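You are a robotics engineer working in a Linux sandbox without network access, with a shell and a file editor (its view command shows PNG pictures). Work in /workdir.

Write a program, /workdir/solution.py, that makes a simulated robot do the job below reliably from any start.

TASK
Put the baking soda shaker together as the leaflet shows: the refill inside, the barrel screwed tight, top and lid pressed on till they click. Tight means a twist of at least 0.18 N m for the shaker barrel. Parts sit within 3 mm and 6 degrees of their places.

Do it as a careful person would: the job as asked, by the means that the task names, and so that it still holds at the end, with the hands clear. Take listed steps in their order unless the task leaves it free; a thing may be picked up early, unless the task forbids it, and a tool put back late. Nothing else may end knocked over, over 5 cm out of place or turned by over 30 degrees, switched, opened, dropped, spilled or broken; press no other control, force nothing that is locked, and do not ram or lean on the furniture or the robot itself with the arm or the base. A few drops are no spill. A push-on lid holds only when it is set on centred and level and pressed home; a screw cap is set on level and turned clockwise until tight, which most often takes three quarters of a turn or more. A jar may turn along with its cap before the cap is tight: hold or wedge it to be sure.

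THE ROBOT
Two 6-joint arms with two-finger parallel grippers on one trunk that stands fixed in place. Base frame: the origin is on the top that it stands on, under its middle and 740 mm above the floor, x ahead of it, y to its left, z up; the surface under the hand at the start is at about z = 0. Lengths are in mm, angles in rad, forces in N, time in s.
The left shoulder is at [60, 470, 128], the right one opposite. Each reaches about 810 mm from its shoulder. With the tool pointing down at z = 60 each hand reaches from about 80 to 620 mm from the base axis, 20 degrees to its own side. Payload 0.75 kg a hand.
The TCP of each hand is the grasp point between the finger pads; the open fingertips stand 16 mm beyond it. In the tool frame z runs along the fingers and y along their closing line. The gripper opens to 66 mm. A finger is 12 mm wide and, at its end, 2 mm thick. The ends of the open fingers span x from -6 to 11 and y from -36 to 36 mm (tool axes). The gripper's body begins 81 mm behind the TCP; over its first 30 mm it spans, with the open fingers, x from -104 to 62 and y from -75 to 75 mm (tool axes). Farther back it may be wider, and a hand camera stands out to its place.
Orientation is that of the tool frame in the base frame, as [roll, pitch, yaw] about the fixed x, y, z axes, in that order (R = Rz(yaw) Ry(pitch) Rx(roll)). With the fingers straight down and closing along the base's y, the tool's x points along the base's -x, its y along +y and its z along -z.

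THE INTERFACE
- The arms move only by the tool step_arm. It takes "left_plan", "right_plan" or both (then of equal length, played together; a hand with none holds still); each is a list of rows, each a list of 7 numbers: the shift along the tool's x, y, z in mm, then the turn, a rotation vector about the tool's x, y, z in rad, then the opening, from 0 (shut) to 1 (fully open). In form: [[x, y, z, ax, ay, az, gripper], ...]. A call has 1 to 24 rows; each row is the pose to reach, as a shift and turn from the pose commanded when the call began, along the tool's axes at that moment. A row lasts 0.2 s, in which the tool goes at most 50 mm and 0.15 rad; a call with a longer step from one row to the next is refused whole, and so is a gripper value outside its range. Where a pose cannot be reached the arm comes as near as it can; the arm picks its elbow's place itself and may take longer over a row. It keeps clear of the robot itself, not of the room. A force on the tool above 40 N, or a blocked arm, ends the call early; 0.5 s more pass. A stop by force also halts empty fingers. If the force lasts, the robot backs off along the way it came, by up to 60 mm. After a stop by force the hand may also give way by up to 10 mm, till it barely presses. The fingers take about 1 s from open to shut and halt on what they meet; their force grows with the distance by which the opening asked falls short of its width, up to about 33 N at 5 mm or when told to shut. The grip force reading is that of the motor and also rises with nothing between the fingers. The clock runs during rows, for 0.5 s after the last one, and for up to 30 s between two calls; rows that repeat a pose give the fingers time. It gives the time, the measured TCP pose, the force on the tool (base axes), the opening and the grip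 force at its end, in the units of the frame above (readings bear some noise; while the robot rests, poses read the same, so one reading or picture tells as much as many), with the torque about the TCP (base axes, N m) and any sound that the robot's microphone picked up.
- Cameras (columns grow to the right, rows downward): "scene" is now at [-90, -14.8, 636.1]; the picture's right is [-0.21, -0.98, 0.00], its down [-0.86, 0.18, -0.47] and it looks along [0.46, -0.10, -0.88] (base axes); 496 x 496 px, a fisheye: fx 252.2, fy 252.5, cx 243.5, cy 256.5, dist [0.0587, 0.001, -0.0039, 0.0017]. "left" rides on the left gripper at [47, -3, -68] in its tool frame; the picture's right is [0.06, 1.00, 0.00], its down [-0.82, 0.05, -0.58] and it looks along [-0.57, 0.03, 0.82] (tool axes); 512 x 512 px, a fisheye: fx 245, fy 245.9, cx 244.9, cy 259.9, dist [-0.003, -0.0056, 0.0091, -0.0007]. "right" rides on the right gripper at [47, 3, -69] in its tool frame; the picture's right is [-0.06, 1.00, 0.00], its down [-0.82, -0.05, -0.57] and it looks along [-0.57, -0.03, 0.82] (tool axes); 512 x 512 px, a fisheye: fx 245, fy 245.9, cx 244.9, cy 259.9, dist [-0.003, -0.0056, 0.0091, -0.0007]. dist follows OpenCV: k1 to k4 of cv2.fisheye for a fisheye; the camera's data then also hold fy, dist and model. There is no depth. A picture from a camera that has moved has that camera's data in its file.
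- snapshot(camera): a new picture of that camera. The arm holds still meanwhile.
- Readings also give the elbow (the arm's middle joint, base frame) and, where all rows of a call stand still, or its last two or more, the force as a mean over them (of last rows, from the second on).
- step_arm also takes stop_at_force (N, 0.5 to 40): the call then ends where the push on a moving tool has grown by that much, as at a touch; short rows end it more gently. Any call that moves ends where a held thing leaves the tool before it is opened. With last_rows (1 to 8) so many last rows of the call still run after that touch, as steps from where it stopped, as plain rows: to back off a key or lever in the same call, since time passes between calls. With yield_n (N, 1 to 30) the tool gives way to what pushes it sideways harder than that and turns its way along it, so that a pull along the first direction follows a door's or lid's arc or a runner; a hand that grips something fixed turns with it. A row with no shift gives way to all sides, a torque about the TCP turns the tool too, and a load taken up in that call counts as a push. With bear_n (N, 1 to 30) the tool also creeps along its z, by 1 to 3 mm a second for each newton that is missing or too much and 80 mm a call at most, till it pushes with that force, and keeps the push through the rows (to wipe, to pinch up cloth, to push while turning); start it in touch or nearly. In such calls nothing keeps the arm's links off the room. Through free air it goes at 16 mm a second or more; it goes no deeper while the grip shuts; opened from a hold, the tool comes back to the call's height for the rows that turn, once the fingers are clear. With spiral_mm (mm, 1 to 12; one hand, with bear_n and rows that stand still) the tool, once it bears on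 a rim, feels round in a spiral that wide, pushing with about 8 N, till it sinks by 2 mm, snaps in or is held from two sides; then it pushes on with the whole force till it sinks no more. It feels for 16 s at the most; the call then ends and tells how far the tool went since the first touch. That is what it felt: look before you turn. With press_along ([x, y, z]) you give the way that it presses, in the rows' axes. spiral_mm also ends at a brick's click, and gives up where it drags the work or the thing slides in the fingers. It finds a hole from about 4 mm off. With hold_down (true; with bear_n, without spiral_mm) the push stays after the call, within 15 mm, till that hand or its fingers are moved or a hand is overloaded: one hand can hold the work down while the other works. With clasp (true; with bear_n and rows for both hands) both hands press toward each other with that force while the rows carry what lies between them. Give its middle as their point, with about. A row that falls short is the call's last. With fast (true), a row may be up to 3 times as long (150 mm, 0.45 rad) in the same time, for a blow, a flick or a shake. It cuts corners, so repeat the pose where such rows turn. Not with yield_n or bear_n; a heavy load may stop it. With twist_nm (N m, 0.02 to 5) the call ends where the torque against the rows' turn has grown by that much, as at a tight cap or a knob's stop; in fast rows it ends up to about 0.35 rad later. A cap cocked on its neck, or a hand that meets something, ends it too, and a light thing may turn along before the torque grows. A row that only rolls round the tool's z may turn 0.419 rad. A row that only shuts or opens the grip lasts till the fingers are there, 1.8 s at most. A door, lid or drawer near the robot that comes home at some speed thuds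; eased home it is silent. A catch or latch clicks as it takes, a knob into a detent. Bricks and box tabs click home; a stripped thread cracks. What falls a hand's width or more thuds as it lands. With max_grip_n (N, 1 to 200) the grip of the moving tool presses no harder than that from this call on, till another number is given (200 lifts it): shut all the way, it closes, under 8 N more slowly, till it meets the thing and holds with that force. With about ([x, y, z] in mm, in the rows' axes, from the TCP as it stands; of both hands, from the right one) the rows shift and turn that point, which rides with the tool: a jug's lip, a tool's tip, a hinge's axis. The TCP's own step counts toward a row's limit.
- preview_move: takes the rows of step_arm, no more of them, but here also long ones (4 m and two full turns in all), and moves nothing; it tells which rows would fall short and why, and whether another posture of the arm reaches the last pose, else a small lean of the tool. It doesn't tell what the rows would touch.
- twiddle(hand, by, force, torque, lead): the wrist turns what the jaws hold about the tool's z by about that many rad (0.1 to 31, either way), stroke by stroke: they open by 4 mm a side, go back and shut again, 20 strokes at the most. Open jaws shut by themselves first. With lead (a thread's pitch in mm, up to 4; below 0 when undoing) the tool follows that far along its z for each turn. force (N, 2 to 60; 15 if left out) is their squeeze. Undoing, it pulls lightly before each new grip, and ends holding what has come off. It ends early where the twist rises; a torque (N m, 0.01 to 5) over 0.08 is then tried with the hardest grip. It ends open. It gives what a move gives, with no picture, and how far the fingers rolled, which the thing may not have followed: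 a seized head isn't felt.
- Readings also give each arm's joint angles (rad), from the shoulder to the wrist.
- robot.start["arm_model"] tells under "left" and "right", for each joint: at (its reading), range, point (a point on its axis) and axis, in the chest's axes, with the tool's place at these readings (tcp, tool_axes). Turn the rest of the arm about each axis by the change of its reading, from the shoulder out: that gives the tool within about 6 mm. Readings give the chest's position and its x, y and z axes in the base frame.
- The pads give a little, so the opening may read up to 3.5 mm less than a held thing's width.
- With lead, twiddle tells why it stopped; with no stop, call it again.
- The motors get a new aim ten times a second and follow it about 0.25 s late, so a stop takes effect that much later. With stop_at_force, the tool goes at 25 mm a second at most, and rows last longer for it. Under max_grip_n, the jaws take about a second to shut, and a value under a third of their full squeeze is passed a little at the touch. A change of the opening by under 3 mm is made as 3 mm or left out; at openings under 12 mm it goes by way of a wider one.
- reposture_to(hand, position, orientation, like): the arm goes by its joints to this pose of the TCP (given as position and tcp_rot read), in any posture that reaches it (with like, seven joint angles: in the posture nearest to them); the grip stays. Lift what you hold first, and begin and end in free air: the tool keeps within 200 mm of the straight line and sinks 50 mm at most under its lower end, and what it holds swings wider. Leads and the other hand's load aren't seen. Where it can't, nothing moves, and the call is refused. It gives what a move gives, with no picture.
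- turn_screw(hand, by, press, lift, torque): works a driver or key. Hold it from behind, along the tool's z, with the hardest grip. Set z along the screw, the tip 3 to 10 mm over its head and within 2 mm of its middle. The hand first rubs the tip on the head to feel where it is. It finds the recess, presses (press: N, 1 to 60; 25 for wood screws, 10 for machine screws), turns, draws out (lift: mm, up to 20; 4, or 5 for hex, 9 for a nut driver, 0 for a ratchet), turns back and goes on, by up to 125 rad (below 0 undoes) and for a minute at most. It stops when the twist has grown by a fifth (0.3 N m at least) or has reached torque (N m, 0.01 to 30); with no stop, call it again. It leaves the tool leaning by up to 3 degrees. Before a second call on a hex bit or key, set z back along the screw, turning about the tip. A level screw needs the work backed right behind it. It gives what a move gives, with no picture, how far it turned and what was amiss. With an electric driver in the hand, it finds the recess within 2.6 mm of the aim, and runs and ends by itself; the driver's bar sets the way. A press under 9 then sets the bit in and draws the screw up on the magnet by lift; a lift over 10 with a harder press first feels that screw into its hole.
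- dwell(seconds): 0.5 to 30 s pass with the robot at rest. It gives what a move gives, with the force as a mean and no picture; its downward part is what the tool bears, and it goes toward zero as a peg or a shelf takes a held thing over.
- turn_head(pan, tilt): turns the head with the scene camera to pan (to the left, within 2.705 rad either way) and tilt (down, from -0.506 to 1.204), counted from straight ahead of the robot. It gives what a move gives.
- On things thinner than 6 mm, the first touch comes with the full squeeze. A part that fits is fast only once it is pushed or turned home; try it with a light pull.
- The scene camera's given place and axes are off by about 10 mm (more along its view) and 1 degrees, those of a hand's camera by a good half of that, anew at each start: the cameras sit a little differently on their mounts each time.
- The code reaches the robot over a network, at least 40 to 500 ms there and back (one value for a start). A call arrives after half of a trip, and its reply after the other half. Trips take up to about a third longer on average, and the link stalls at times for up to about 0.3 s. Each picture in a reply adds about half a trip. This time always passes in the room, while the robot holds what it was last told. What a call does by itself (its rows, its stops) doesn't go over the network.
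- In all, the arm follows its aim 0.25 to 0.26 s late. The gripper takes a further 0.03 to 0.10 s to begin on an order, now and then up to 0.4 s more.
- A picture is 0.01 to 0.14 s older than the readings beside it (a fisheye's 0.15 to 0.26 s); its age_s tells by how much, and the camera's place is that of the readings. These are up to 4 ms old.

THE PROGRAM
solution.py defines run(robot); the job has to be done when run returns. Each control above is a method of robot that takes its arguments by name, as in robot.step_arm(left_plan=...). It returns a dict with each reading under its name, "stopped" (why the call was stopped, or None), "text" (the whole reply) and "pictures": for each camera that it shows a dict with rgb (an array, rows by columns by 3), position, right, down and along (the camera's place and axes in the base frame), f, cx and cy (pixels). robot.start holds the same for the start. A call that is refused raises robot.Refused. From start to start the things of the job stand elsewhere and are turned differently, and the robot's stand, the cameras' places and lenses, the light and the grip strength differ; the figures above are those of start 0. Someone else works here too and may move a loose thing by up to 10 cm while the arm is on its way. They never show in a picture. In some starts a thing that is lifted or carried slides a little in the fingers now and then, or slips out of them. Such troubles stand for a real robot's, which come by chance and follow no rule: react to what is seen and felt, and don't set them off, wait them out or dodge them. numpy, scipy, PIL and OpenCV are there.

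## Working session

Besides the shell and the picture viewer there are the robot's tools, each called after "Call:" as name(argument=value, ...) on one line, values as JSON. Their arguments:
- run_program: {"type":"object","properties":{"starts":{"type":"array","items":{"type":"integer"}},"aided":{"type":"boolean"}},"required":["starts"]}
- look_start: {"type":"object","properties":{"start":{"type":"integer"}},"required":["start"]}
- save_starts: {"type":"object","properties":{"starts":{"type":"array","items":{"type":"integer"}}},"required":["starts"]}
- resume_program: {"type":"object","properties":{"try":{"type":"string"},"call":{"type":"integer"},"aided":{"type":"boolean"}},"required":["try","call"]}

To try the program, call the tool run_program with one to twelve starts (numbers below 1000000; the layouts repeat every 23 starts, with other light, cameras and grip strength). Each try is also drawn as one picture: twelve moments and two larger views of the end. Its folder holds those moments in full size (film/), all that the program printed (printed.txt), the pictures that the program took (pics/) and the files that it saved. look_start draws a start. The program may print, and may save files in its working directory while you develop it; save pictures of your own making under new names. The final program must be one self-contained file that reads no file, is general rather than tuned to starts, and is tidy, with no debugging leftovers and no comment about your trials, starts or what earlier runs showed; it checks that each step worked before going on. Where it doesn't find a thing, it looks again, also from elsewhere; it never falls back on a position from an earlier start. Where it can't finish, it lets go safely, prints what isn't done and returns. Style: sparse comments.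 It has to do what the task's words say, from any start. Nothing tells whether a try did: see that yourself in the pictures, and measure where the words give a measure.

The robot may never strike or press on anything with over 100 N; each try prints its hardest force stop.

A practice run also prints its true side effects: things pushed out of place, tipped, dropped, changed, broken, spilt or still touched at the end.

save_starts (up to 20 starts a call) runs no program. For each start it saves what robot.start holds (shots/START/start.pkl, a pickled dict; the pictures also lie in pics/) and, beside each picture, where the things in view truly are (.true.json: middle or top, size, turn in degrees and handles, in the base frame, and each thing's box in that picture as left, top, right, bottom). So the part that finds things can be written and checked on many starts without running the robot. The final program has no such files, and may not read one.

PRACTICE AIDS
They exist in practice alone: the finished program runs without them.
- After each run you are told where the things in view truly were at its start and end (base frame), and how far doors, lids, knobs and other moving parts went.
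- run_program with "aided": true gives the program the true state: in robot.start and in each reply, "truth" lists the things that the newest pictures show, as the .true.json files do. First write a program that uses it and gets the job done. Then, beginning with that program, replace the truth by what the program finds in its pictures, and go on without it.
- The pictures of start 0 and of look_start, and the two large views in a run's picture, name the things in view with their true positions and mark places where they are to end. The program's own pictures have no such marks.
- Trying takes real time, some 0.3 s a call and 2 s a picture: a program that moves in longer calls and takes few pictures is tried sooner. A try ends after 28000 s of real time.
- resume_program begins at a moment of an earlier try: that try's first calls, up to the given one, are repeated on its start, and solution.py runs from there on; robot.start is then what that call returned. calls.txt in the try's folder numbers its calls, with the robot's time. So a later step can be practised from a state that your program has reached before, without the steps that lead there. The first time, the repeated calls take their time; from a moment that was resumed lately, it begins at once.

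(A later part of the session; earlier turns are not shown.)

```bash
cd /workdir; ls; ls runs | tail -5; wc -l src/* dev/*; cat runs/016_start19/say.txt | head -100
```

```text
dev
pics
runs
shots
solution.py
src
start0
014_start4
015_start11
015_start19
015_start4
016_start19
   170 src/a_geom.py
   219 src/b_view.py
   253 src/c_arm.py
   443 src/e_job.py
    37 dev/base0.py
     7 dev/build.py
    26 dev/calfing.py
    71 dev/calfing2.py
    71 dev/calprof.py
    47 dev/dbg.py
    22 dev/e1.py
    16 dev/e2.py
    28 dev/e3.py
    26 dev/e4.py
    15 dev/e5.py
    35 dev/e6.py
    28 dev/kin.py
    42 dev/lib.py
    14 dev/mont.py
    35 dev/offs.py
   232 dev/proto.py
    13 dev/show.py
    10 dev/truth.py
   146 dev/vis0.py
    11 dev/z.py
  2017 total
[7 8s v-1] site (np.float64(135.46679648763384), array([230.,   0.,   9.]), ['band'])
[7 8s v-1] grip plan band left room 31.24 lean 0.0 q [ 1.1  0.7  1.2  0.   1.3 -0. ]
[7 8s v-1] travel left [280.8  -1.8  88. ] room 35.24 z 231.1 18
[10 14s v0]   find band 0.76 moved [ 8.7  8.6 -2.6] ang 3.69 tool [ 7.6 14.5 82.5] T(280,0,23 t0 y-22)
[12 16s v1]   find band 0.72 moved [-1.4 -1.2  0.5] ang 0.4 tool [ 0.7 -2.  52.2] T(280,0,23 t0 y-22)
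[14 17s v2]   find band 0.71 moved [ 0.3 -0.1 -0.1] ang 0.18 tool [ 2.5 -0.4 49.9] T(280,0,23 t0 y-22)
[16 19s v3]   find band 0.67 moved [-0.9 -1.7  0.2] ang 0.11 tool [ 2.2 -0.5 28.1] T(280,0,23 t0 y-22)
[16 19s v3]   miss [ 0.2 -0.5 -0.9]
[17 21s v3] gripped band 52.1 0.5
[19 23s v4]   held band 0.66 foot [ 2.1 -0.  34.1] axis [0.5 0.1] w 52.1
[19 23s v4] travel left [381.5 128.1  68.1] room 25.07 z 70.0 6
[23 28s v5]   held band 0.03 foot [ 1.8 -0.2 33.2] axis [0.2 0.1] w 52.1
[23 28s v5] FAILED cup the band is no longer in the fingers
[25 30s v5] travel left [300. 470. 230.] room 62.47 z 100.6 15
[29 36s v5] site (np.float64(135.46679648763384), array([230.,   0.,   9.]), ['band'])
[29 36s v5] grip plan band right room 50.66 lean 0.0 q [ 1.1  0.7  1.2 -0.   1.3 -0. ]
[30 37s v5] travel right [278.8   0.8  88. ] room 35.24 z 231.8 18
[33 43s v6]   find band 0.78 moved [ 1.2  3.3 -3.9] ang 2.6 tool [-1.4 -2.1 85.3] T(278,-1,23 t0 y-27)
[35 45s v7]   find band 0.73 moved [-1.6  0.2  0.8] ang 0.24 tool [ 1.1 -1.6 54.2] T(278,-1,23 t0 y-27)
[37 46s v8]   find band 0.71 moved [-0.2  0.4  0.1] ang 0.36 tool [ 1.7 -0.3 50. ] T(278,-1,23 t0 y-27)
[39 48s v9]   find band 0.63 moved [-0.6 -0.1  0.1] ang 0.11 tool [ 3.1  1.9 28.5] T(278,-1,23 t0 y-27)
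[41 50s v10]   find band 0.66 moved [ 0.2 -0.1 -0.1] ang 0.06 tool [ 2.6 -0.  29.4] T(278,-1,23 t0 y-27)
[41 50s v10]   miss [ 0.7 -0.   0.4]
[42 52s v10] gripped band 52.1 0.4
[44 54s v11]   held band 0.51 foot [ 3.4  0.1 37.7] axis [-1.2 -0.2] w 52.1
[44 54s v11] travel right [ 411.9 -153.2   71.8] room 21.98 z 70.0 8
[48 59s v12]   held band 0.03 foot [ 2.9  0.3 38.6] axis [-1.6 -0.2] w 51.8
[48 59s v12] FAILED cup the band is no longer in the fingers
[50 62s v12] travel right [ 300. -470.  230.] room 74.8 z 100.2 15
[54 68s v12] site (np.float64(135.46679648763384), array([230.,   0.,   9.]), ['band'])
[54 68s v12] grip plan band left room 30.84 lean 0.0 q [ 1.1  0.7  1.2  0.   1.3 -0. ]
[55 69s v12] travel left [278.8  -1.8  88. ] room 35.24 z 230.6 18
[58 74s v13]   find band 0.76 moved [ 9.1  8.3 -2.7] ang 3.7 tool [ 7.3 12.9 82.9] T(278,0,23 t0 y-29)
[60 76s v14]   find band 0.76 moved [-1.5 -0.9  0.4] ang 0.18 tool [ 1.5 -1.6 55.6] T(278,0,23 t0 y-29)
[63 79s v15]   find band 0.7 moved [-0.1 -0.6 -0.1] ang 0.04 tool [ 1.2 -1.1 49. ] T(278,0,23 t0 y-29)
[65 81s v16]   find band 0.67 moved [-0.7 -1.   0.1] ang 0.06 tool [ 2.3 -1.  29.7] T(278,0,23 t0 y-29)
[65 81s v16]   miss [ 0.3 -1.   0.7]
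[66 84s v16] gripped band 52.1 0.3
[68 85s v17]   held band 0.62 foot [ 2.1  0.  36.1] axis [1. 0.] w 52.1
[68 85s v17] travel left [381.7 127.9  70. ] room 23.33 z 70.0 6
[72 90s v18]   held band 0.03 foot [ 1.8 -0.1 36.5] axis [1.5 0. ] w 51.8
[72 90s v18] FAILED cup the band is no longer in the fingers
[72 90s v18] Traceback (most recent call last):
  File "solution.py", line 1141, in run
    try: _run(_Spy(robot))
         ~~~~^^^^^^^^^^^^^
  File "solution.py", line 1075, in run
    job.set_cup() if name == 'cup' else job.add(name)
    ~~~~~~~~~~~^^
  File "solution.py", line 925, in set_cup
    self.put_down(self.free_spot(self.carried))
    ~~~~~~~~~~~~~^^^^^^^^^^^^^^^^^^^^^^^^^^^^^^
  File "solution.py", line 867, in put_down
    self.see_held(arm.look(), 1.5)
    ~~~~~~~~~~~~~^^^^^^^^^^^^^^^^^
  File "solution.py", line 840, in see_held
    raise Dropped(f'the {self.held.name} is no longer in the fingers')
<run_path>.Dropped: the band is no longer in the fingers
```

```bash
cd /workdir; cat src/a_geom.py src/b_view.py
```

```text
"""Assembles the baking soda shaker: cup, refill, seal, barrel, band, sieve, top, lid."""
from dataclasses import dataclass, field, replace

import cv2
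import numpy as np
from scipy.optimize import least_squares, linear_sum_assignment
from scipy.spatial.transform import Rotation

UP = np.array([0.0, 0.0, 1.0])
BOARD_SIZE = np.array([410.0, 800.0])
BOARD_TOP = 9.0
TIP = 16.0
OPEN = 66.0


def rot(w):
    return Rotation.from_rotvec(w).as_matrix()


def rotvec(R):
    return Rotation.from_matrix(R).as_rotvec()


def norm(v):
    return np.linalg.norm(v, axis=-1)


def unit(v):
    return v / (np.linalg.norm(v, axis=-1, keepdims=True) + 1e-12)


def across(v, axis):
    return v - (v @ axis)[..., None] * axis


def angle(a, b):
    return np.degrees(np.arctan2(norm(np.cross(a, b)), a @ b))


def swing(a, b):
    return rot(unit(np.cross(a, b)) * np.radians(angle(a, b)))


def downward(yaw):
    return rot(UP * yaw) @ np.diag([-1.0, 1.0, -1.0])


@dataclass(frozen=True)
class Shape:
    """A round part: tubes (inner radius, outer radius, z from, z to) and visible rings (radius, z, weight)."""
    tubes: tuple
    rings: tuple
    seat: float

    @property
    def height(self):
        return max(t[3] for t in self.tubes)

    @property
    def radius(self):
        return max(t[1] for t in self.tubes)


SHAPES = {
    'cup': Shape(((0, 29.4, 0, 4), (23.5, 29.4, 4, 39.7), (23.5, 25.3, 39.7, 57.8)),
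                 ((29.9, 0, 0.7), (29.9, 4.6, 0.5), (29.3, 39.7, 1), (25.4, 39.9, 0.6), (25.3, 57.8, 0.6), (23.5, 57.8, 1.3)), 0.0),
    'refill': Shape(((0, 21.3, 0, 81.4),), ((21.3, 1.5, 0.6), (21.3, 81.4, 1)), 5.0),
    'seal': Shape(((26.9, 29.4, 0, 8),), ((29.4, 0, 1), (29.4, 8, 1), (26.9, 0, 0.8), (26.9, 8, 0.8)), 40.0),
    'barrel': Shape(((26.4, 29.6, 0, 12.7), (23.3, 26.3, 12.7, 58)),
                    ((29.6, 0, 0.8), (29.6, 12.7, 0.6), (26.5, 12.9, 0.7), (26.3, 58, 1), (23.3, 58, 1), (23.3, 12.7, 0.6), (26.4, 0, 0.8)), 48.0),
    'band': Shape(((28, 29.9, 0, 28),), ((29.9, 0, 1), (29.9, 28, 1), (28, 0, 1), (28, 28, 0.6)), 60.7),
    'sieve': Shape(((0, 20.7, 0, 7.4), (0, 26.5, 7.4, 15)), ((20.7, 0, 0.4), (26.5, 7.4, 0.5), (26.5, 15, 1), (18.9, 15, 0.7)), 98.6),
    'top': Shape(((0, 29.7, 0, 22.3), (0, 20.8, 22.3, 31)), ((29.7, 0, 0.8), (29.7, 22.3, 1), (20.8, 31, 0.6), (21, 22.5, 0.4)), 93.0),
    'lid': Shape(((0, 24.7, 0, 11.8),), ((24.7, 0, 0.7), (24.7, 11.8, 1)), 116.0),
}
ORDER = list(SHAPES)


@dataclass(frozen=True)
class Body:
    """A part with the middle of its foot, its axis and, for a squeezed ring, the share of its width that is lost."""
    name: str
    foot: np.ndarray
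    axis: np.ndarray
    squeeze: np.ndarray = field(default_factory=lambda: np.zeros(3))

    @property
    def shape(self):
        return SHAPES[self.name]

    @property
    def middle(self):
        return self.at(self.shape.height / 2)

    @property
    def top(self):
        return self.at(self.shape.height)

    @property
    def warp(self):
        return np.eye(3) - np.outer(self.squeeze, unit(self.squeeze))

    def at(self, z):
        return self.foot + z * self.axis

    def moved(self, shift, R=np.eye(3), about=np.zeros(3)):
        return Body(self.name, about + R @ (self.foot - about) + shift, R @ self.axis, R @ self.squeeze)

    def hides(self, points, eye, grow=-0.15):
        unwarp = np.linalg.inv(self.warp)
        P, D = (points - self.foot) @ unwarp, (eye - points) @ unwarp
        z, dz = P @ self.axis, D @ self.axis + 1e-9
        P, D = across(P, self.axis), across(D, self.axis)
        a, b, c = (D * D).sum(-1) + 1e-12, (P * D).sum(-1), (P * P).sum(-1)
        hidden = np.zeros(z.shape, bool)
        for inner, outer, z0, z1 in self.shape.tubes:
            t0, t1 = (z0 - grow - z) / dz, (z1 + grow - z) / dz
            lo, hi = np.maximum(np.minimum(t0, t1), 0), np.minimum(np.maximum(t0, t1), 1)
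            near, first, last = (a * t * t + 2 * b * t + c for t in (np.clip(-b / a, lo, hi), lo, hi))
            hidden |= (hi > lo) & (near < (outer + grow) ** 2) & (np.maximum(first, last) > (inner - grow) ** 2 * (inner > 0))
        return hidden

    def outline(self, eye, count=90):
        """Points, tangents and weights of the edges that can be seen from eye."""
        side = across(np.linalg.solve(self.warp, eye - self.foot), self.axis) + 1e-6
        u, far = unit(side), norm(side)
        v = np.cross(self.axis, u)
        t = (np.arange(count) + 0.5)[:, None] * 2 * np.pi / count
        radial, tangent = np.cos(t) * u + np.sin(t) * v, np.cos(t) * v - np.sin(t) * u
        rows = [(self.at(z) + r * radial, tangent, np.full(count, w)) for r, z, w in self.shape.rings]
        for _, r, z0, z1 in self.shape.tubes:
            if far > 1.02 * r and z1 - z0 > 5.5:
                zs = np.arange(z0 + 1.5, z1 - 1, 180 / count)[:, None]
                weight = np.full(len(zs), np.clip(1.5 * far / norm(eye - self.middle), 0.3, 1))
                for sign in (1, -1):
                    rim = r * (u * r / far + sign * v * np.sqrt(1 - (r / far) ** 2))
                    rows.append((self.at(zs) + rim, np.tile(sign * self.axis, (len(zs), 1)), weight))
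        points, tangents, weights = (np.concatenate(column) for column in zip(*rows))
        points, tangents = self.foot + (points - self.foot) @ self.warp, tangents @ self.warp
        seen = ~self.hides(points, eye)
        return points[seen], tangents[seen], weights[seen]

    def distance(self, points):
        P = points - self.middle
        side = norm(across(P, self.axis)) - self.shape.radius
        height = abs(P @ self.axis) - self.shape.height / 2
        return np.hypot(np.maximum(side, 0), np.maximum(height, 0)) + np.minimum(np.maximum(side, height), 0)

    def hull(self):
        u = unit(np.cross(self.axis, [0.6, 0.7, 0.3]))
        t = np.arange(12)[:, None] * np.pi / 6
        ring = self.shape.radius * (np.cos(t) * u + np.sin(t) * np.cross(self.axis, u))
        return np.concatenate([ring + self.foot, ring + self.middle, ring + self.top])


@dataclass(frozen=True)
class Board:
    middle: np.ndarray
    yaw: float

    def margins(self, point):
        local = (point[..., :2] - self.middle) @ rot(UP * self.yaw)[:2, :2]
        return BOARD_SIZE / 2 - abs(local), np.sign(local)

    def inside(self, point):
        return self.margins(point)[0].min(-1)

    def outward(self, point):
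        margins, signs = self.margins(point)
        return rot(UP * self.yaw)[:, margins.argmin()] * signs[margins.argmin()]


class View:
    """A fisheye picture with its camera's pose."""

    def __init__(self, picture):
        self.rgb = picture['rgb']
        self.focal = np.array([picture['f'], picture['fy']])
        self.centre = np.array([picture['cx'], picture['cy']])
        self.dist = np.array(picture['dist'])
        self.eye = np.array(picture['position'], float)
        self.R = rot(rotvec(np.array([picture['right'], picture['down'], picture['along']]).T))
        self.image = cv2.GaussianBlur(self.rgb.astype(np.float32), (0, 0), 0.7)
        self.floor = 0.15 * np.percentile(self.image, 70)
        dark = cv2.GaussianBlur(self.image.max(2), (0, 0), 1.5) < 9
        rows, columns = np.indices(dark.shape)
        dark &= np.hypot(columns - self.centre[0], rows - self.centre[1]) > 235
        self.blind = cv2.dilate(dark.astype(np.uint8), np.ones((13, 13), np.uint8))
        self.blind[[0, 1, 2, -3, -2, -1]] = self.blind[:, [0, 1, 2, -3, -2, -1]] = 1
        self.fingers = None
        self.maps = None

    def stretch(self, theta):
        return 1 + np.polyval([*self.dist[::-1], 0], theta * theta)

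    def pixel(self, points):
        X = (points - self.eye) @ self.R
        r = np.hypot(X[..., 0], X[..., 1]) + 1e-9
        theta = np.arctan2(r, X[..., 2])
        return self.centre + self.focal * X[..., :2] * (theta * self.stretch(theta) / r)[..., None]

    def ray(self, pixels):
        m = (np.asarray(pixels, float) - self.centre) / self.focal
        r = norm(m) + 1e-9
        theta = r
        for _ in range(8):
            theta = r / self.stretch(theta)
        return np.concatenate([m * (np.sin(theta) / r)[..., None], np.cos(theta)[..., None]], -1) @ self.R.T

    def sample(self, pixels, image=None):
        image = self.image if image is None else image
        flat = pixels.reshape(-1, 2).astype(np.float32)
        grid = np.concatenate([flat, np.zeros((1024 - len(flat) % 1024, 2), np.float32)]).reshape(-1, 1024, 2)
        values = cv2.remap(image, grid, None, cv2.INTER_LINEAR, borderMode=cv2.BORDER_REPLICATE)
        return values.reshape((-1,) + image.shape[2:])[:len(flat)].reshape(pixels.shape[:-1] + image.shape[2:])

    def sees(self, points):
        pixels = self.pixel(points)
        seen = self.sample(pixels, self.blind) == 0
        if self.fingers:
            mask, tcp, closing, width = self.fingers
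            seen &= (self.sample(pixels, mask) == 0) | (abs((points - tcp) @ closing) < width / 2 - 1.5)
        return seen

    def normals(self, points, tangents):
        pixels = self.pixel(points)
        t = unit(self.pixel(points + 0.05 * tangents) - pixels)
        return pixels, t[:, ::-1] * [1, -1]

    def slopes(self, points, normals):
        """Pixels along the normals for each mm that the points move."""
        here = self.pixel(points)
        return np.stack([((self.pixel(points + 0.01 * e) - here) * normals).sum(1) / 0.01 for e in np.eye(3)], 1)

    def nearest_edges(self, pixels, normals, reach, image=None):
        """Offset and contrast of the likeliest smooth edge along each normal; a grey image must brighten along it."""
        offsets = np.arange(-int(2 * reach + 2), int(2 * reach + 2) + 0.1, 0.5)
        steps = np.r_[offsets[0] - 0.5, offsets, offsets[-1] + 0.5]
        line = pixels[:, None] + steps[:, None] * normals[:, None]
        along = 1.5 * (normals[:, ::-1] * [1, -1])[:, None]
        strip = self.sample(np.stack([line - along, line, line + along]), image).mean(0)
        change, level = strip[:, 2:] - strip[:, :-2], strip[:, 1:-1]
        i = np.arange(len(pixels))
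        if image is None:
            linked = (norm(np.diff(pixels, axis=0)) < 12) & ((normals[1:] * normals[:-1]).sum(1) > 0.9)
            trio = change[np.stack([i - np.r_[False, linked], i, i + np.r_[linked, False]])]
            mean = trio.mean(0)
            change, level = norm(mean) - 0.8 * norm(trio - mean).mean(0), level.mean(-1)
        change = np.maximum(change, 0)
        contrast = change / (level + self.floor)
        peak = (change[:, 1:-1] >= change[:, :-2]) & (change[:, 1:-1] > change[:, 2:])
        merit = peak * np.sqrt(np.minimum(contrast[:, 1:-1], 0.25)) * np.exp(-0.5 * (offsets[1:-1] / reach) ** 2)
        k = merit.argmax(1) + 1
        a, b, c = change[i, k - 1], change[i, k], change[i, k + 1]
        found = merit.max(1) > 0
        return found * (offsets[k] + 0.25 * (a - c) / np.minimum(a - 2 * b + c, -1e-6)), found * contrast[i, k]

    def edge_sums(self, pixels, normals, weights, reach):
        """Mean contrast across an outline for each shift of it by up to reach pixels."""
        if self.maps is None:
            gx, gy = (cv2.Sobel(self.image, cv2.CV_32F, i, 1 - i, scale=1 / 8) for i in (1, 0))
            level = cv2.GaussianBlur(self.image.mean(2), (0, 0), 1.5) + self.floor
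            xx, xy, yy = ((a * b).sum(2) / level ** 2 for a, b in ((gx, gx), (gx, gy), (gy, gy)))
            maps = []
            for t in np.arange(8) * np.pi / 8:
                c, s = float(np.cos(t)), float(np.sin(t))
                contrast = np.sqrt(np.clip(xx * c * c + 2 * xy * c * s + yy * s * s, 0, 0.01))
                maps.append(cv2.GaussianBlur(contrast * (1 - self.blind), (0, 0), 0.9))
            self.maps = np.pad(maps - 0.7 * np.roll(maps, 4, 0), ((0, 0), (150, 150), (150, 150)))
        turns = np.round(np.arctan2(normals[:, 1], normals[:, 0]) * 8 / np.pi).astype(int) % 8
        total = np.zeros((2 * reach + 1,) * 2, np.float32)
        for k, (x, y), w in zip(turns, np.round(pixels).astype(int) + 150, weights.tolist()):
            total += w * self.maps[k, y - reach:y + reach + 1, x - reach:x + reach + 1]
        return total / (weights.sum() + 5)


def visible_edges(view, body, others, count=90):
    points, tangents, weights = body.outline(view.eye, count)
    seen = view.sees(points)
    for other in others:
        if other is not body:
            seen &= ~other.hides(points, view.eye, 0.1)
    return points[seen], tangents[seen], weights[seen]


def spread(bodies, shift, tilt, own=None, R=np.eye(3), pivot=None):
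    """Covariance of the bodies' poses: a shared shift (mm) and tilt (degrees) along R, and each one's own (side, height, tilt)."""
    pivot = bodies[-1].top if pivot is None else pivot
    link = np.zeros((6 * len(bodies), 6))
    private = np.zeros((6 * len(bodies),) * 2)
    for i, body in enumerate(bodies):
        link[6 * i:6 * i + 6] = np.eye(6)
        link[6 * i:6 * i + 3, 3:] = np.cross(np.eye(3), body.middle - pivot).T
        side, height, lean = own[i] if own else (0.01, 0.01, 0.01)
        axial = np.outer(body.axis, body.axis)
        private[6 * i:6 * i + 3, 6 * i:6 * i + 3] = side ** 2 * (np.eye(3) - axial) + height ** 2 * axial
        private[6 * i + 3:6 * i + 6, 6 * i + 3:6 * i + 6] = np.radians(lean) ** 2 * np.eye(3)
    root = link @ np.kron(np.eye(2), R) * np.r_[np.broadcast_to(shift, 3), np.radians(np.broadcast_to(tilt, 3))]
    return root @ root.T + private


COARSE = (2.5, 2, 1.5, 1.2, 1, 0.8, 0.8)
FINE = (1.5, 1.5, 1.2, 1, 0.8, 0.8)


@dataclass
class Fit:
    bodies: list
    matches: list
    merit: float
    misfit: float

    @property
    def body(self):
        return self.bodies[-1]


def shares(pixels, normals):
    """Less than one where outlines run over the same edge in the picture."""
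    apart = pixels[:, None] - pixels
    aside = (apart * normals[:, None]).sum(-1)
    near = np.exp(-(apart * apart).sum(-1) / 50) * (abs(aside) < 1.3) * (abs(normals @ normals.T) > 0.9)
    i = np.arange(len(pixels))
    return (near * (abs(i[:, None] - i) < 7)).sum(1) / near.sum(1)


def refine(view, bodies, expected, cov, screens=(), reaches=COARSE):
    """Fits the bodies' edges to the picture, held near the expected poses."""
    stiffness = np.linalg.inv(cov)
    for reach in reaches:
        edges = [visible_edges(view, body, [*bodies, *screens]) for body in bodies]
        points, tangents, weights = (np.concatenate(column) for column in zip(*edges))
        if len(points) < 10:
            return Fit(expected, [0.0] * len(bodies), -np.inf, 0.0)
        owner = np.repeat(np.arange(len(bodies)), [len(edge[0]) for edge in edges])
        pixels, normals = view.normals(points, tangents)
        offsets, contrast = view.nearest_edges(pixels, normals, reach)
        strength = weights * np.clip((contrast - 0.006) / 0.035, 0, 1)
        slopes = view.slopes(points, normals)
        J = np.zeros((len(points), len(bodies), 6))
        middles = np.array([body.middle for body in bodies])[owner]
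        J[np.arange(len(points)), owner] = np.hstack([slopes, np.cross(points - middles, slopes)])
        J = J.reshape(len(points), -1)
        JW = J.T * (2 * strength / reach ** 2 / (1 + (2 * offsets / reach) ** 2))
        off = np.concatenate([[*(b.middle - e.middle), *np.cross(e.axis, b.axis)] for b, e in zip(bodies, expected)])
        step = np.linalg.solve(JW @ J + stiffness, JW @ offsets - stiffness @ off)
        bodies = [b.moved(x[:3], rot(x[3:]), b.middle) for b, x in zip(bodies, step.reshape(-1, 6))]
    share = shares(pixels, normals)
    hits = np.bincount(owner, share * strength * np.exp(-0.5 * (offsets / 0.6) ** 2), len(bodies))
    totals = np.bincount(owner, share * weights, len(bodies))
    misfit = off @ stiffness @ off
    return Fit(bodies, list(hits / (totals + 5)), hits.sum() - 0.2 * totals.sum() - 0.7 * misfit, misfit)


def locate(view, expected, shift, tilt, screens=(), keep=4, **priors):
    """Searches for bodies that lie within about twice shift (mm) and tilt (degrees) of the expected poses."""
    cov = spread(expected, shift, tilt, **priors)
    shift, tilt = np.max(shift), np.max(tilt)
    pivot = expected[-1].top
    sight, far = unit(pivot - view.eye), norm(pivot - view.eye)
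    reach = int(np.clip(2.2 * shift * view.focal[0] / far, 3, 110))
    u = unit(np.cross(expected[-1].axis, sight))
    v = np.cross(expected[-1].axis, u)
    leans = [np.zeros(3)]
    for ring in np.arange(3.0, min(1.6 * tilt, 10) + 0.1, 3.0):
        turns = np.linspace(0, 2 * np.pi, 6, endpoint=False) + ring
        leans += [np.radians(ring) * (np.cos(t) * u + np.sin(t) * v) for t in turns]
    steps = int(min(2 * shift, 24) / (0.022 * far))
    shifts = np.arange(-reach, reach + 1) * far / view.focal[0] / shift
    penalty = 0.0006 * (shifts[:, None] ** 2 + shifts ** 2)
    guesses = []
    for lean in leans:
        for depth in np.arange(-steps, steps + 1) * 0.022 * far:
            bodies = [b.moved(depth * sight, rot(lean), pivot) for b in expected]
            edges = [visible_edges(view, b, [*bodies, *screens], 48) for b in bodies]
            points, tangents, weights = (np.concatenate(column) for column in zip(*edges))
            if len(points) > 10:
                sums = view.edge_sums(*view.normals(points, tangents), weights, reach) - penalty
                row, column = np.unravel_index(sums.argmax(), sums.shape)
                turn = swing(sight, view.ray(view.pixel(pivot) + [column - reach, row - reach]))
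                guesses.append((sums.max(), [b.moved(0, turn, view.eye) for b in bodies]))
    guesses.sort(key=lambda guess: -guess[0])
    starts = [expected] + [bodies for _, bodies in guesses[:keep]]
    best = max((refine(view, bodies, expected, cov, screens) for bodies in starts), key=lambda fit: fit.merit)
    for lean in np.radians([3.0, 1.5] if tilt < 2.5 else [6.0, 3.0, 1.5]):
        starts = [[b.moved(0, rot(lean * way), best.body.top) for b in best.bodies] for way in (u, -u, v, -v)]
        best = max([best] + [refine(view, bodies, expected, cov, screens, FINE) for bodies in starts], key=lambda fit: fit.merit)
    TRACE('fit', view=view, bodies=best.bodies, matches=best.matches, expected=expected, screens=list(screens), shift=shift, tilt=tilt, cov=cov)  #dbg
    return best
```

```bash
cd /workdir; cat src/c_arm.py
```

```text
class Failed(Exception):
    pass


class Dropped(Failed):
    pass


# Edges of one finger in the tool frame, with y counted from the half opening: far edge, tip, outer edge.
FINGER_EDGES = np.array([[[-1.1, -0.06, 15.9], [-22.5, 5.97, -42.0]],
                         [[7.0, -0.07, 16.4], [-1.5, -0.07, 16.2]],
                         [[8.9, 2.67, 15.3], [16.8, 20.2, -24.3]]])
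JOINTS = [0, 1, 3, 4, 5, 6]
SAG = np.array([0.0, -14.0, -12.0, 0.0, 1.0, 0.0]) / 1000
STICK = np.array([3.0, 10.0, 8.0, 2.5, 5.0, 2.5]) / 1000
SLACK = np.array([5.0, 10.0]) / 1000
STIFFNESS = 300e3
# Likely errors of an arm's readings: six joint offsets, shift and tilt of the tool, shift of the base.
ERRORS = np.array([0.01, 0.012, 0.012, 0.045, 0.035, 0.06, 0.4, 0.4, 0.004, 0.004, 15.0, 15.0, 2.0])
NOMINAL = np.zeros(len(ERRORS))


def finger_edges(width):
    points, tangents = [], []
    for side in (1, -1):
        for (a, b), count, outward in zip(FINGER_EDGES, (24, 8, 18), (-1, -1, 1)):
            points.append((np.linspace(a, b, count) + [0, width / 2, 0]) * [1, side, 1])
            tangents.append(np.tile(unit(b - a) * [1, side, 1] * side * outward, (count, 1)))
    return np.concatenate(points), np.concatenate(tangents)


class Arm:
    """One arm, with a model of its joints that is corrected by what its camera sees."""

    def __init__(self, robot, side):
        self.robot, self.side = robot, side
        self.sign = 1 if side == 'left' else -1
        model, chest = robot.start['arm_model'][side], np.array(robot.start['chest position'])
        self.q0 = np.array(model['at'])[JOINTS]
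        self.limits = np.array(model['range'])[JOINTS]
        self.pivots = np.array(model['point'])[JOINTS] + chest
        self.axes = unit(np.array(model['axis'])[JOINTS])
        self.tool0 = np.array(model['tcp']) + chest, rot(rotvec(np.array(model['tool_axes']).T))
        self.shoulder = self.pivots[1]
        self.errors, self.trim, self.stick = NOMINAL, np.zeros(6), STICK
        self.grip = 1.0
        self.heard = ''
        self.mount = None
        self.read(robot.start)
        self.aim = self.reading

    def forward(self, q, errors=None):
        errors = self.errors if errors is None else errors
        R, t, axes, pivots = np.eye(3), errors[10:], [], []
        for axis, pivot, turn in zip(self.axes, self.pivots, rot(self.axes * (q + errors[:6] - self.q0)[:, None])):
            axes.append(R @ axis)
            pivots.append(R @ pivot + t)
            t, R = t + R @ (pivot - turn @ pivot), R @ turn
        p, R, axes = R @ self.tool0[0] + t, R @ self.tool0[1], np.array(axes)
        p = p + R[:, :2] @ errors[6:8]
        return p, R @ rot([*errors[8:10], 0]), np.vstack([np.cross(axes, p - np.array(pivots)).T, axes.T])

    def inverse(self, p, R, q, errors=None):
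        for _ in range(30):
            p_now, R_now, J = self.forward(q, errors)
            miss = np.r_[p - p_now, rotvec(R @ R_now.T)]
            if norm(miss[:3]) + 300 * norm(miss[3:]) < 0.005:
                return q
            step = np.linalg.lstsq(J, miss, rcond=None)[0]
            q = q + step * min(1, 0.3 / abs(step).max())
        return None

    def bearing(self, p):
        return np.arctan2(p[1] - self.shoulder[1], p[0] - self.shoulder[0])

    def allows(self, q, margin=0.1):
        return q is not None and (abs(q - self.limits.mean(1)) < np.ptp(self.limits, axis=1) / 2 - margin).all() \
            and q[2] > 0.3 + margin and q[4] > 0.2 + margin

    def posture(self, p, R, margin=0.15):
        """Joint angles for a pose in the usual elbow-up posture, or None if it is out of reach."""
        bearing = self.bearing(p - 200 * R[:, 2])
        roll = rotvec(R @ (swing(-UP, R[:, 2]) @ downward(bearing)).T) @ -R[:, 2]
        q = self.inverse(p, R, np.array([bearing * self.axes[0, 2], 0.1, 1.6, 0, 1.4, roll * np.sign(self.axes[5, 2])]))
        return q if self.allows(q, margin) else None

    def read(self, reply):
        self.reply = reply
        self.reading = np.array(reply[self.side + '_position']), Rotation.from_euler('xyz', reply[self.side + '_tcp_rot']).as_matrix()
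        self.width = reply[self.side + '_width']
        self.force = np.array(reply[self.side + '_ft_force'])
        self.torque = np.array(reply[self.side + '_ft_torque'])
        q = np.array(reply[self.side + '_joint angles'])[JOINTS]
        exact = self.inverse(*self.reading, q, NOMINAL)
        self.q = q if exact is None else exact
        self.p, self.R, _ = self.forward(self.q)
        self.heard += ' '.join(line for line in reply['text'].split('\n') if line.startswith('heard'))

    def lead(self, q, way=0, push=0):
        """The commanded pose that brings the joints to q against weight and friction, pushing down with push."""
        p, _, J = self.forward(q)
        load = np.ones(6)
        load[1] = norm((p - self.shoulder)[:2]) / 450
        return self.forward(q + load * (SAG + way * self.stick) + self.trim - push * J[2] / STIFFNESS, NOMINAL)[:2]

    def play(self, poses, **options):
        """Sends commanded poses; False if the call ended early."""
        for first in range(0, len(poses), 24):
            p0, R0 = self.aim
            part = poses[first:first + 24]
            rows = [[*map(float, R0.T @ (p - p0)), *map(float, rotvec(R0.T @ R)), self.grip] for p, R in part]
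            reply = self.robot.step_arm(**{self.side + '_plan': rows}, **options)
            self.read(reply)
            self.aim = part[-1]
            if reply['stopped'] or 'out of reach' in reply['text']:
                nearest = min(part, key=lambda pose: norm(rotvec(pose[1].T @ self.reading[1])))
                self.aim = nearest if 'twist_nm' in options and 'measured one' not in reply['text'] else self.reading
                if 'left the tool' in reply['text']:
                    raise Dropped('it slipped out of the fingers')
                return False
        return True

    def follow(self, path, pushes=0, rest=0, **options):
        """Plays a path of joint angles that begins at the present ones."""
        poses = [self.aim]
        ways = np.clip(np.diff(path, axis=0) * (len(path) - 1) / 0.001, -1, 1)
        for q, way, push in zip(path[1:], ways, np.broadcast_to(pushes, len(ways))):
            (p0, R0), (p, R) = poses[-1], self.lead(q, way, push)
            shift, twist = p - p0, rotvec(R0.T @ R)
            count = int(max(norm(shift) / 49, norm(twist) / 0.148)) + 1
            poses += [(p0 + shift * k / count, R0 @ rot(twist * k / count)) for k in range(1, count + 1)]
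        done = self.play(poses[1:] + poses[-1:] * rest, **options)
        TRACE('move', side=self.side, start=path[0], want=path[-1], got=self.q, way=way, push=push, err=self.p - self.forward(path[-1])[0], F=self.force)  #dbg
        return done

    def line(self, p, R, step=35.0, start=None, goal=None):
        """Joint angles along a straight line; given those at its end, the tool turns as the joints would turn it."""
        path = [self.q if start is None else start]
        p0, R0, _ = self.forward(path[0])
        twist = rotvec(R0.T @ R)
        turn = norm(twist) if goal is None else max(norm(twist), abs(goal - path[0])[[3, 5]].max())
        count = int(max(norm(p - p0) / step, turn / 0.11)) + 1
        for share in np.arange(1, count + 1) / count:
            R = R0 @ rot(twist * share) if goal is None else self.forward(path[0] + (goal - path[0]) * share)[1]
            path.append(self.inverse(p0 + (p - p0) * share, R, path[-1]))
            if not self.allows(path[-1], 0.0):
                return None

    def move(self, p, R=None, step=35.0, lever=TIP, free=True):
        """Goes straight to a pose. The wrist stands in for turns of base and shoulder too small to beat their friction."""
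        R = self.R if R is None else R
        path = self.line(p, R, step)
        if path is None:
            raise Failed(f'the {self.side} hand cannot reach {np.round(p)}')
        spared = (self.q - path)[:, :2] * (abs(self.q - path)[:, :2].max(0) < SLACK)
        J = self.forward(path[-1])[2]
        J = J[:3] + np.cross(J[3:].T, lever * R[:, 2]).T
        path[:, :2] += spared
        path[:, 2:5] -= np.linalg.solve(J[:, 2:5], J[:, :2] @ spared.T).T
        if not self.follow(path, rest=int(norm(p - self.p) > 10 * (len(path) - 1))):
            raise Failed(f'the {self.side} hand was stopped')
        if free:
            miss = path[-1] - self.q
            self.trim = np.clip(self.trim + 0.35 * miss, -0.02, 0.02)
            self.stick = np.clip(self.stick + 0.08 * np.sign(path[-1] - path[-2]) * miss, 0.3 * STICK, 2 * STICK)

    def settle(self, p, R, side=0.7, height=2.0, tries=3, lever=TIP, **options):
        for _ in range(tries):
            self.move(p, R, lever=lever, **options)
            miss = R.T @ (p - self.p + lever * (R - self.R)[:, 2])
            if norm(miss[:2]) < side and abs(miss[2]) < height:
                break

    def jump(self, q):
        """Goes by the joints through free air, which also makes the commanded pose known again."""
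        p, R = self.lead(q)
        euler = Rotation.from_matrix(R).as_euler('xyz')
        self.read(self.robot.reposture_to(hand=self.side, position=p.tolist(), orientation=euler.tolist(), like=np.insert(q, 2, 0).tolist()))
        self.aim = p, R

    def tune(self, sightings, body):
        """Fits the errors of the readings to views of a body, each as joint angles and its pose in the tool frame."""
        def misses(x):
            rows = [x]
            for q, seen in sightings:
                p, R, _ = self.forward(q, x * ERRORS)
                rows += [(p + R @ seen.top - body.top) / [0.3, 0.3, 0.6], (R @ seen.axis - body.axis)[:2] / 0.012]
            return np.concatenate(rows)
        result = least_squares(misses, self.errors / ERRORS, loss='soft_l1', f_scale=1.5)
        self.errors = result.x * ERRORS
        self.p, self.R, _ = self.forward(self.q)
        SAY('tune', self.side, self.errors * np.where(ERRORS < 1, 1000, 1), '\n', result.fun[len(ERRORS):].reshape(-1, 5).T)  #dbg
        return np.percentile(abs(result.fun), 80) < 3

    def set_grip(self, width, force=200):
        self.grip = float(np.clip(width / OPEN, 0, 1))
        for _ in range(4):
            before = self.width
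            self.play([self.aim], max_grip_n=force)
            if abs(self.width - before) < 0.3 or abs(self.width - width) < 2:
                break

    def calibrate(self):
        """Finds the camera's place on the hand from the outline of the open fingers."""
        view = View(self.robot.snapshot(camera=self.side)['pictures'][self.side])
        view.eye, view.R = self.R.T @ (view.eye - self.p), self.R.T @ view.R
        given = view.R
        points, tangents = finger_edges(self.width)
        grey = view.image.mean(2)
        soft = cv2.GaussianBlur(np.log(grey + 10), (0, 0), 2)
        normals = view.normals(points, tangents)[1]
        line = np.arange(-21, 21.1, 1.5)
        shifts = np.stack(np.meshgrid(line[2:-2], line[4:-4], line), -1).reshape(-1, 3)
        pixels = view.pixel(points[::2] - shifts[:, None])
        rise = view.sample(pixels + 3 * normals[::2], soft) - view.sample(pixels - 3 * normals[::2], soft)
        view.eye = view.eye + shifts[np.minimum(rise, 0.8).mean(1).argmax()]
        for reach in (4, 3, 2, 1.5, 1, 1):
            pixels, normals = view.normals(points, tangents)
            offsets, contrast = view.nearest_edges(pixels, normals, reach, grey)
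            slopes = view.slopes(points, normals)
            J = -np.hstack([slopes, np.cross(points - view.eye, slopes)])
            JW = J.T * (np.clip(contrast / 0.1, 0, 1) / (1 + (2 * offsets / reach) ** 2))
            hold = np.diag([0, 0, 0, 2500, 2500, 2500])
            step = np.linalg.solve(JW @ J + hold, JW @ offsets - hold[:, 3:] @ rotvec(view.R @ given.T))
            view.eye, view.R = view.eye + step[:3], rot(step[3:]) @ view.R
        self.mount = view.eye, view.R
        return np.mean((abs(offsets) < 0.6) & (contrast > 0.05)) > 0.8

    def look(self):
        view = View(self.robot.snapshot(camera=self.side)['pictures'][self.side])
        self.place_camera(view)
        TRACE('look', side=self.side, view=view, p=self.p, R=self.R, width=self.width, mount=self.mount, q=self.q, errors=self.errors)  #dbg
        return view

    def place_camera(self, view):
        view.eye, view.R = self.p + self.R @ self.mount[0], self.R @ self.mount[1]
        mask = np.zeros(view.rgb.shape[:2], np.uint8)
        points = view.pixel(finger_edges(self.width)[0] @ self.R.T + self.p)
        for finger in (points[:50], points[50:]):
            far, tip, outer = finger[:24], finger[24:32], finger[32:]
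            wide = np.sign(outer[-1, 0] - tip[0, 0]) * 400
            polygon = np.vstack([far[::-1], tip[::-1], outer, outer[-1] + [wide, -15], [outer[-1, 0] + wide, 600], [far[-1, 0], 600]])
            cv2.fillPoly(mask, [np.round(polygon).astype(np.int32)], 1)
        view.fingers = cv2.dilate(mask, np.ones((7, 7), np.uint8)), self.p, self.R[:, 1], self.width

    def to_tool(self, body):
        return body.moved(-self.R.T @ self.p, self.R.T)

    def from_tool(self, body):
        return body.moved(self.p, self.R)
```

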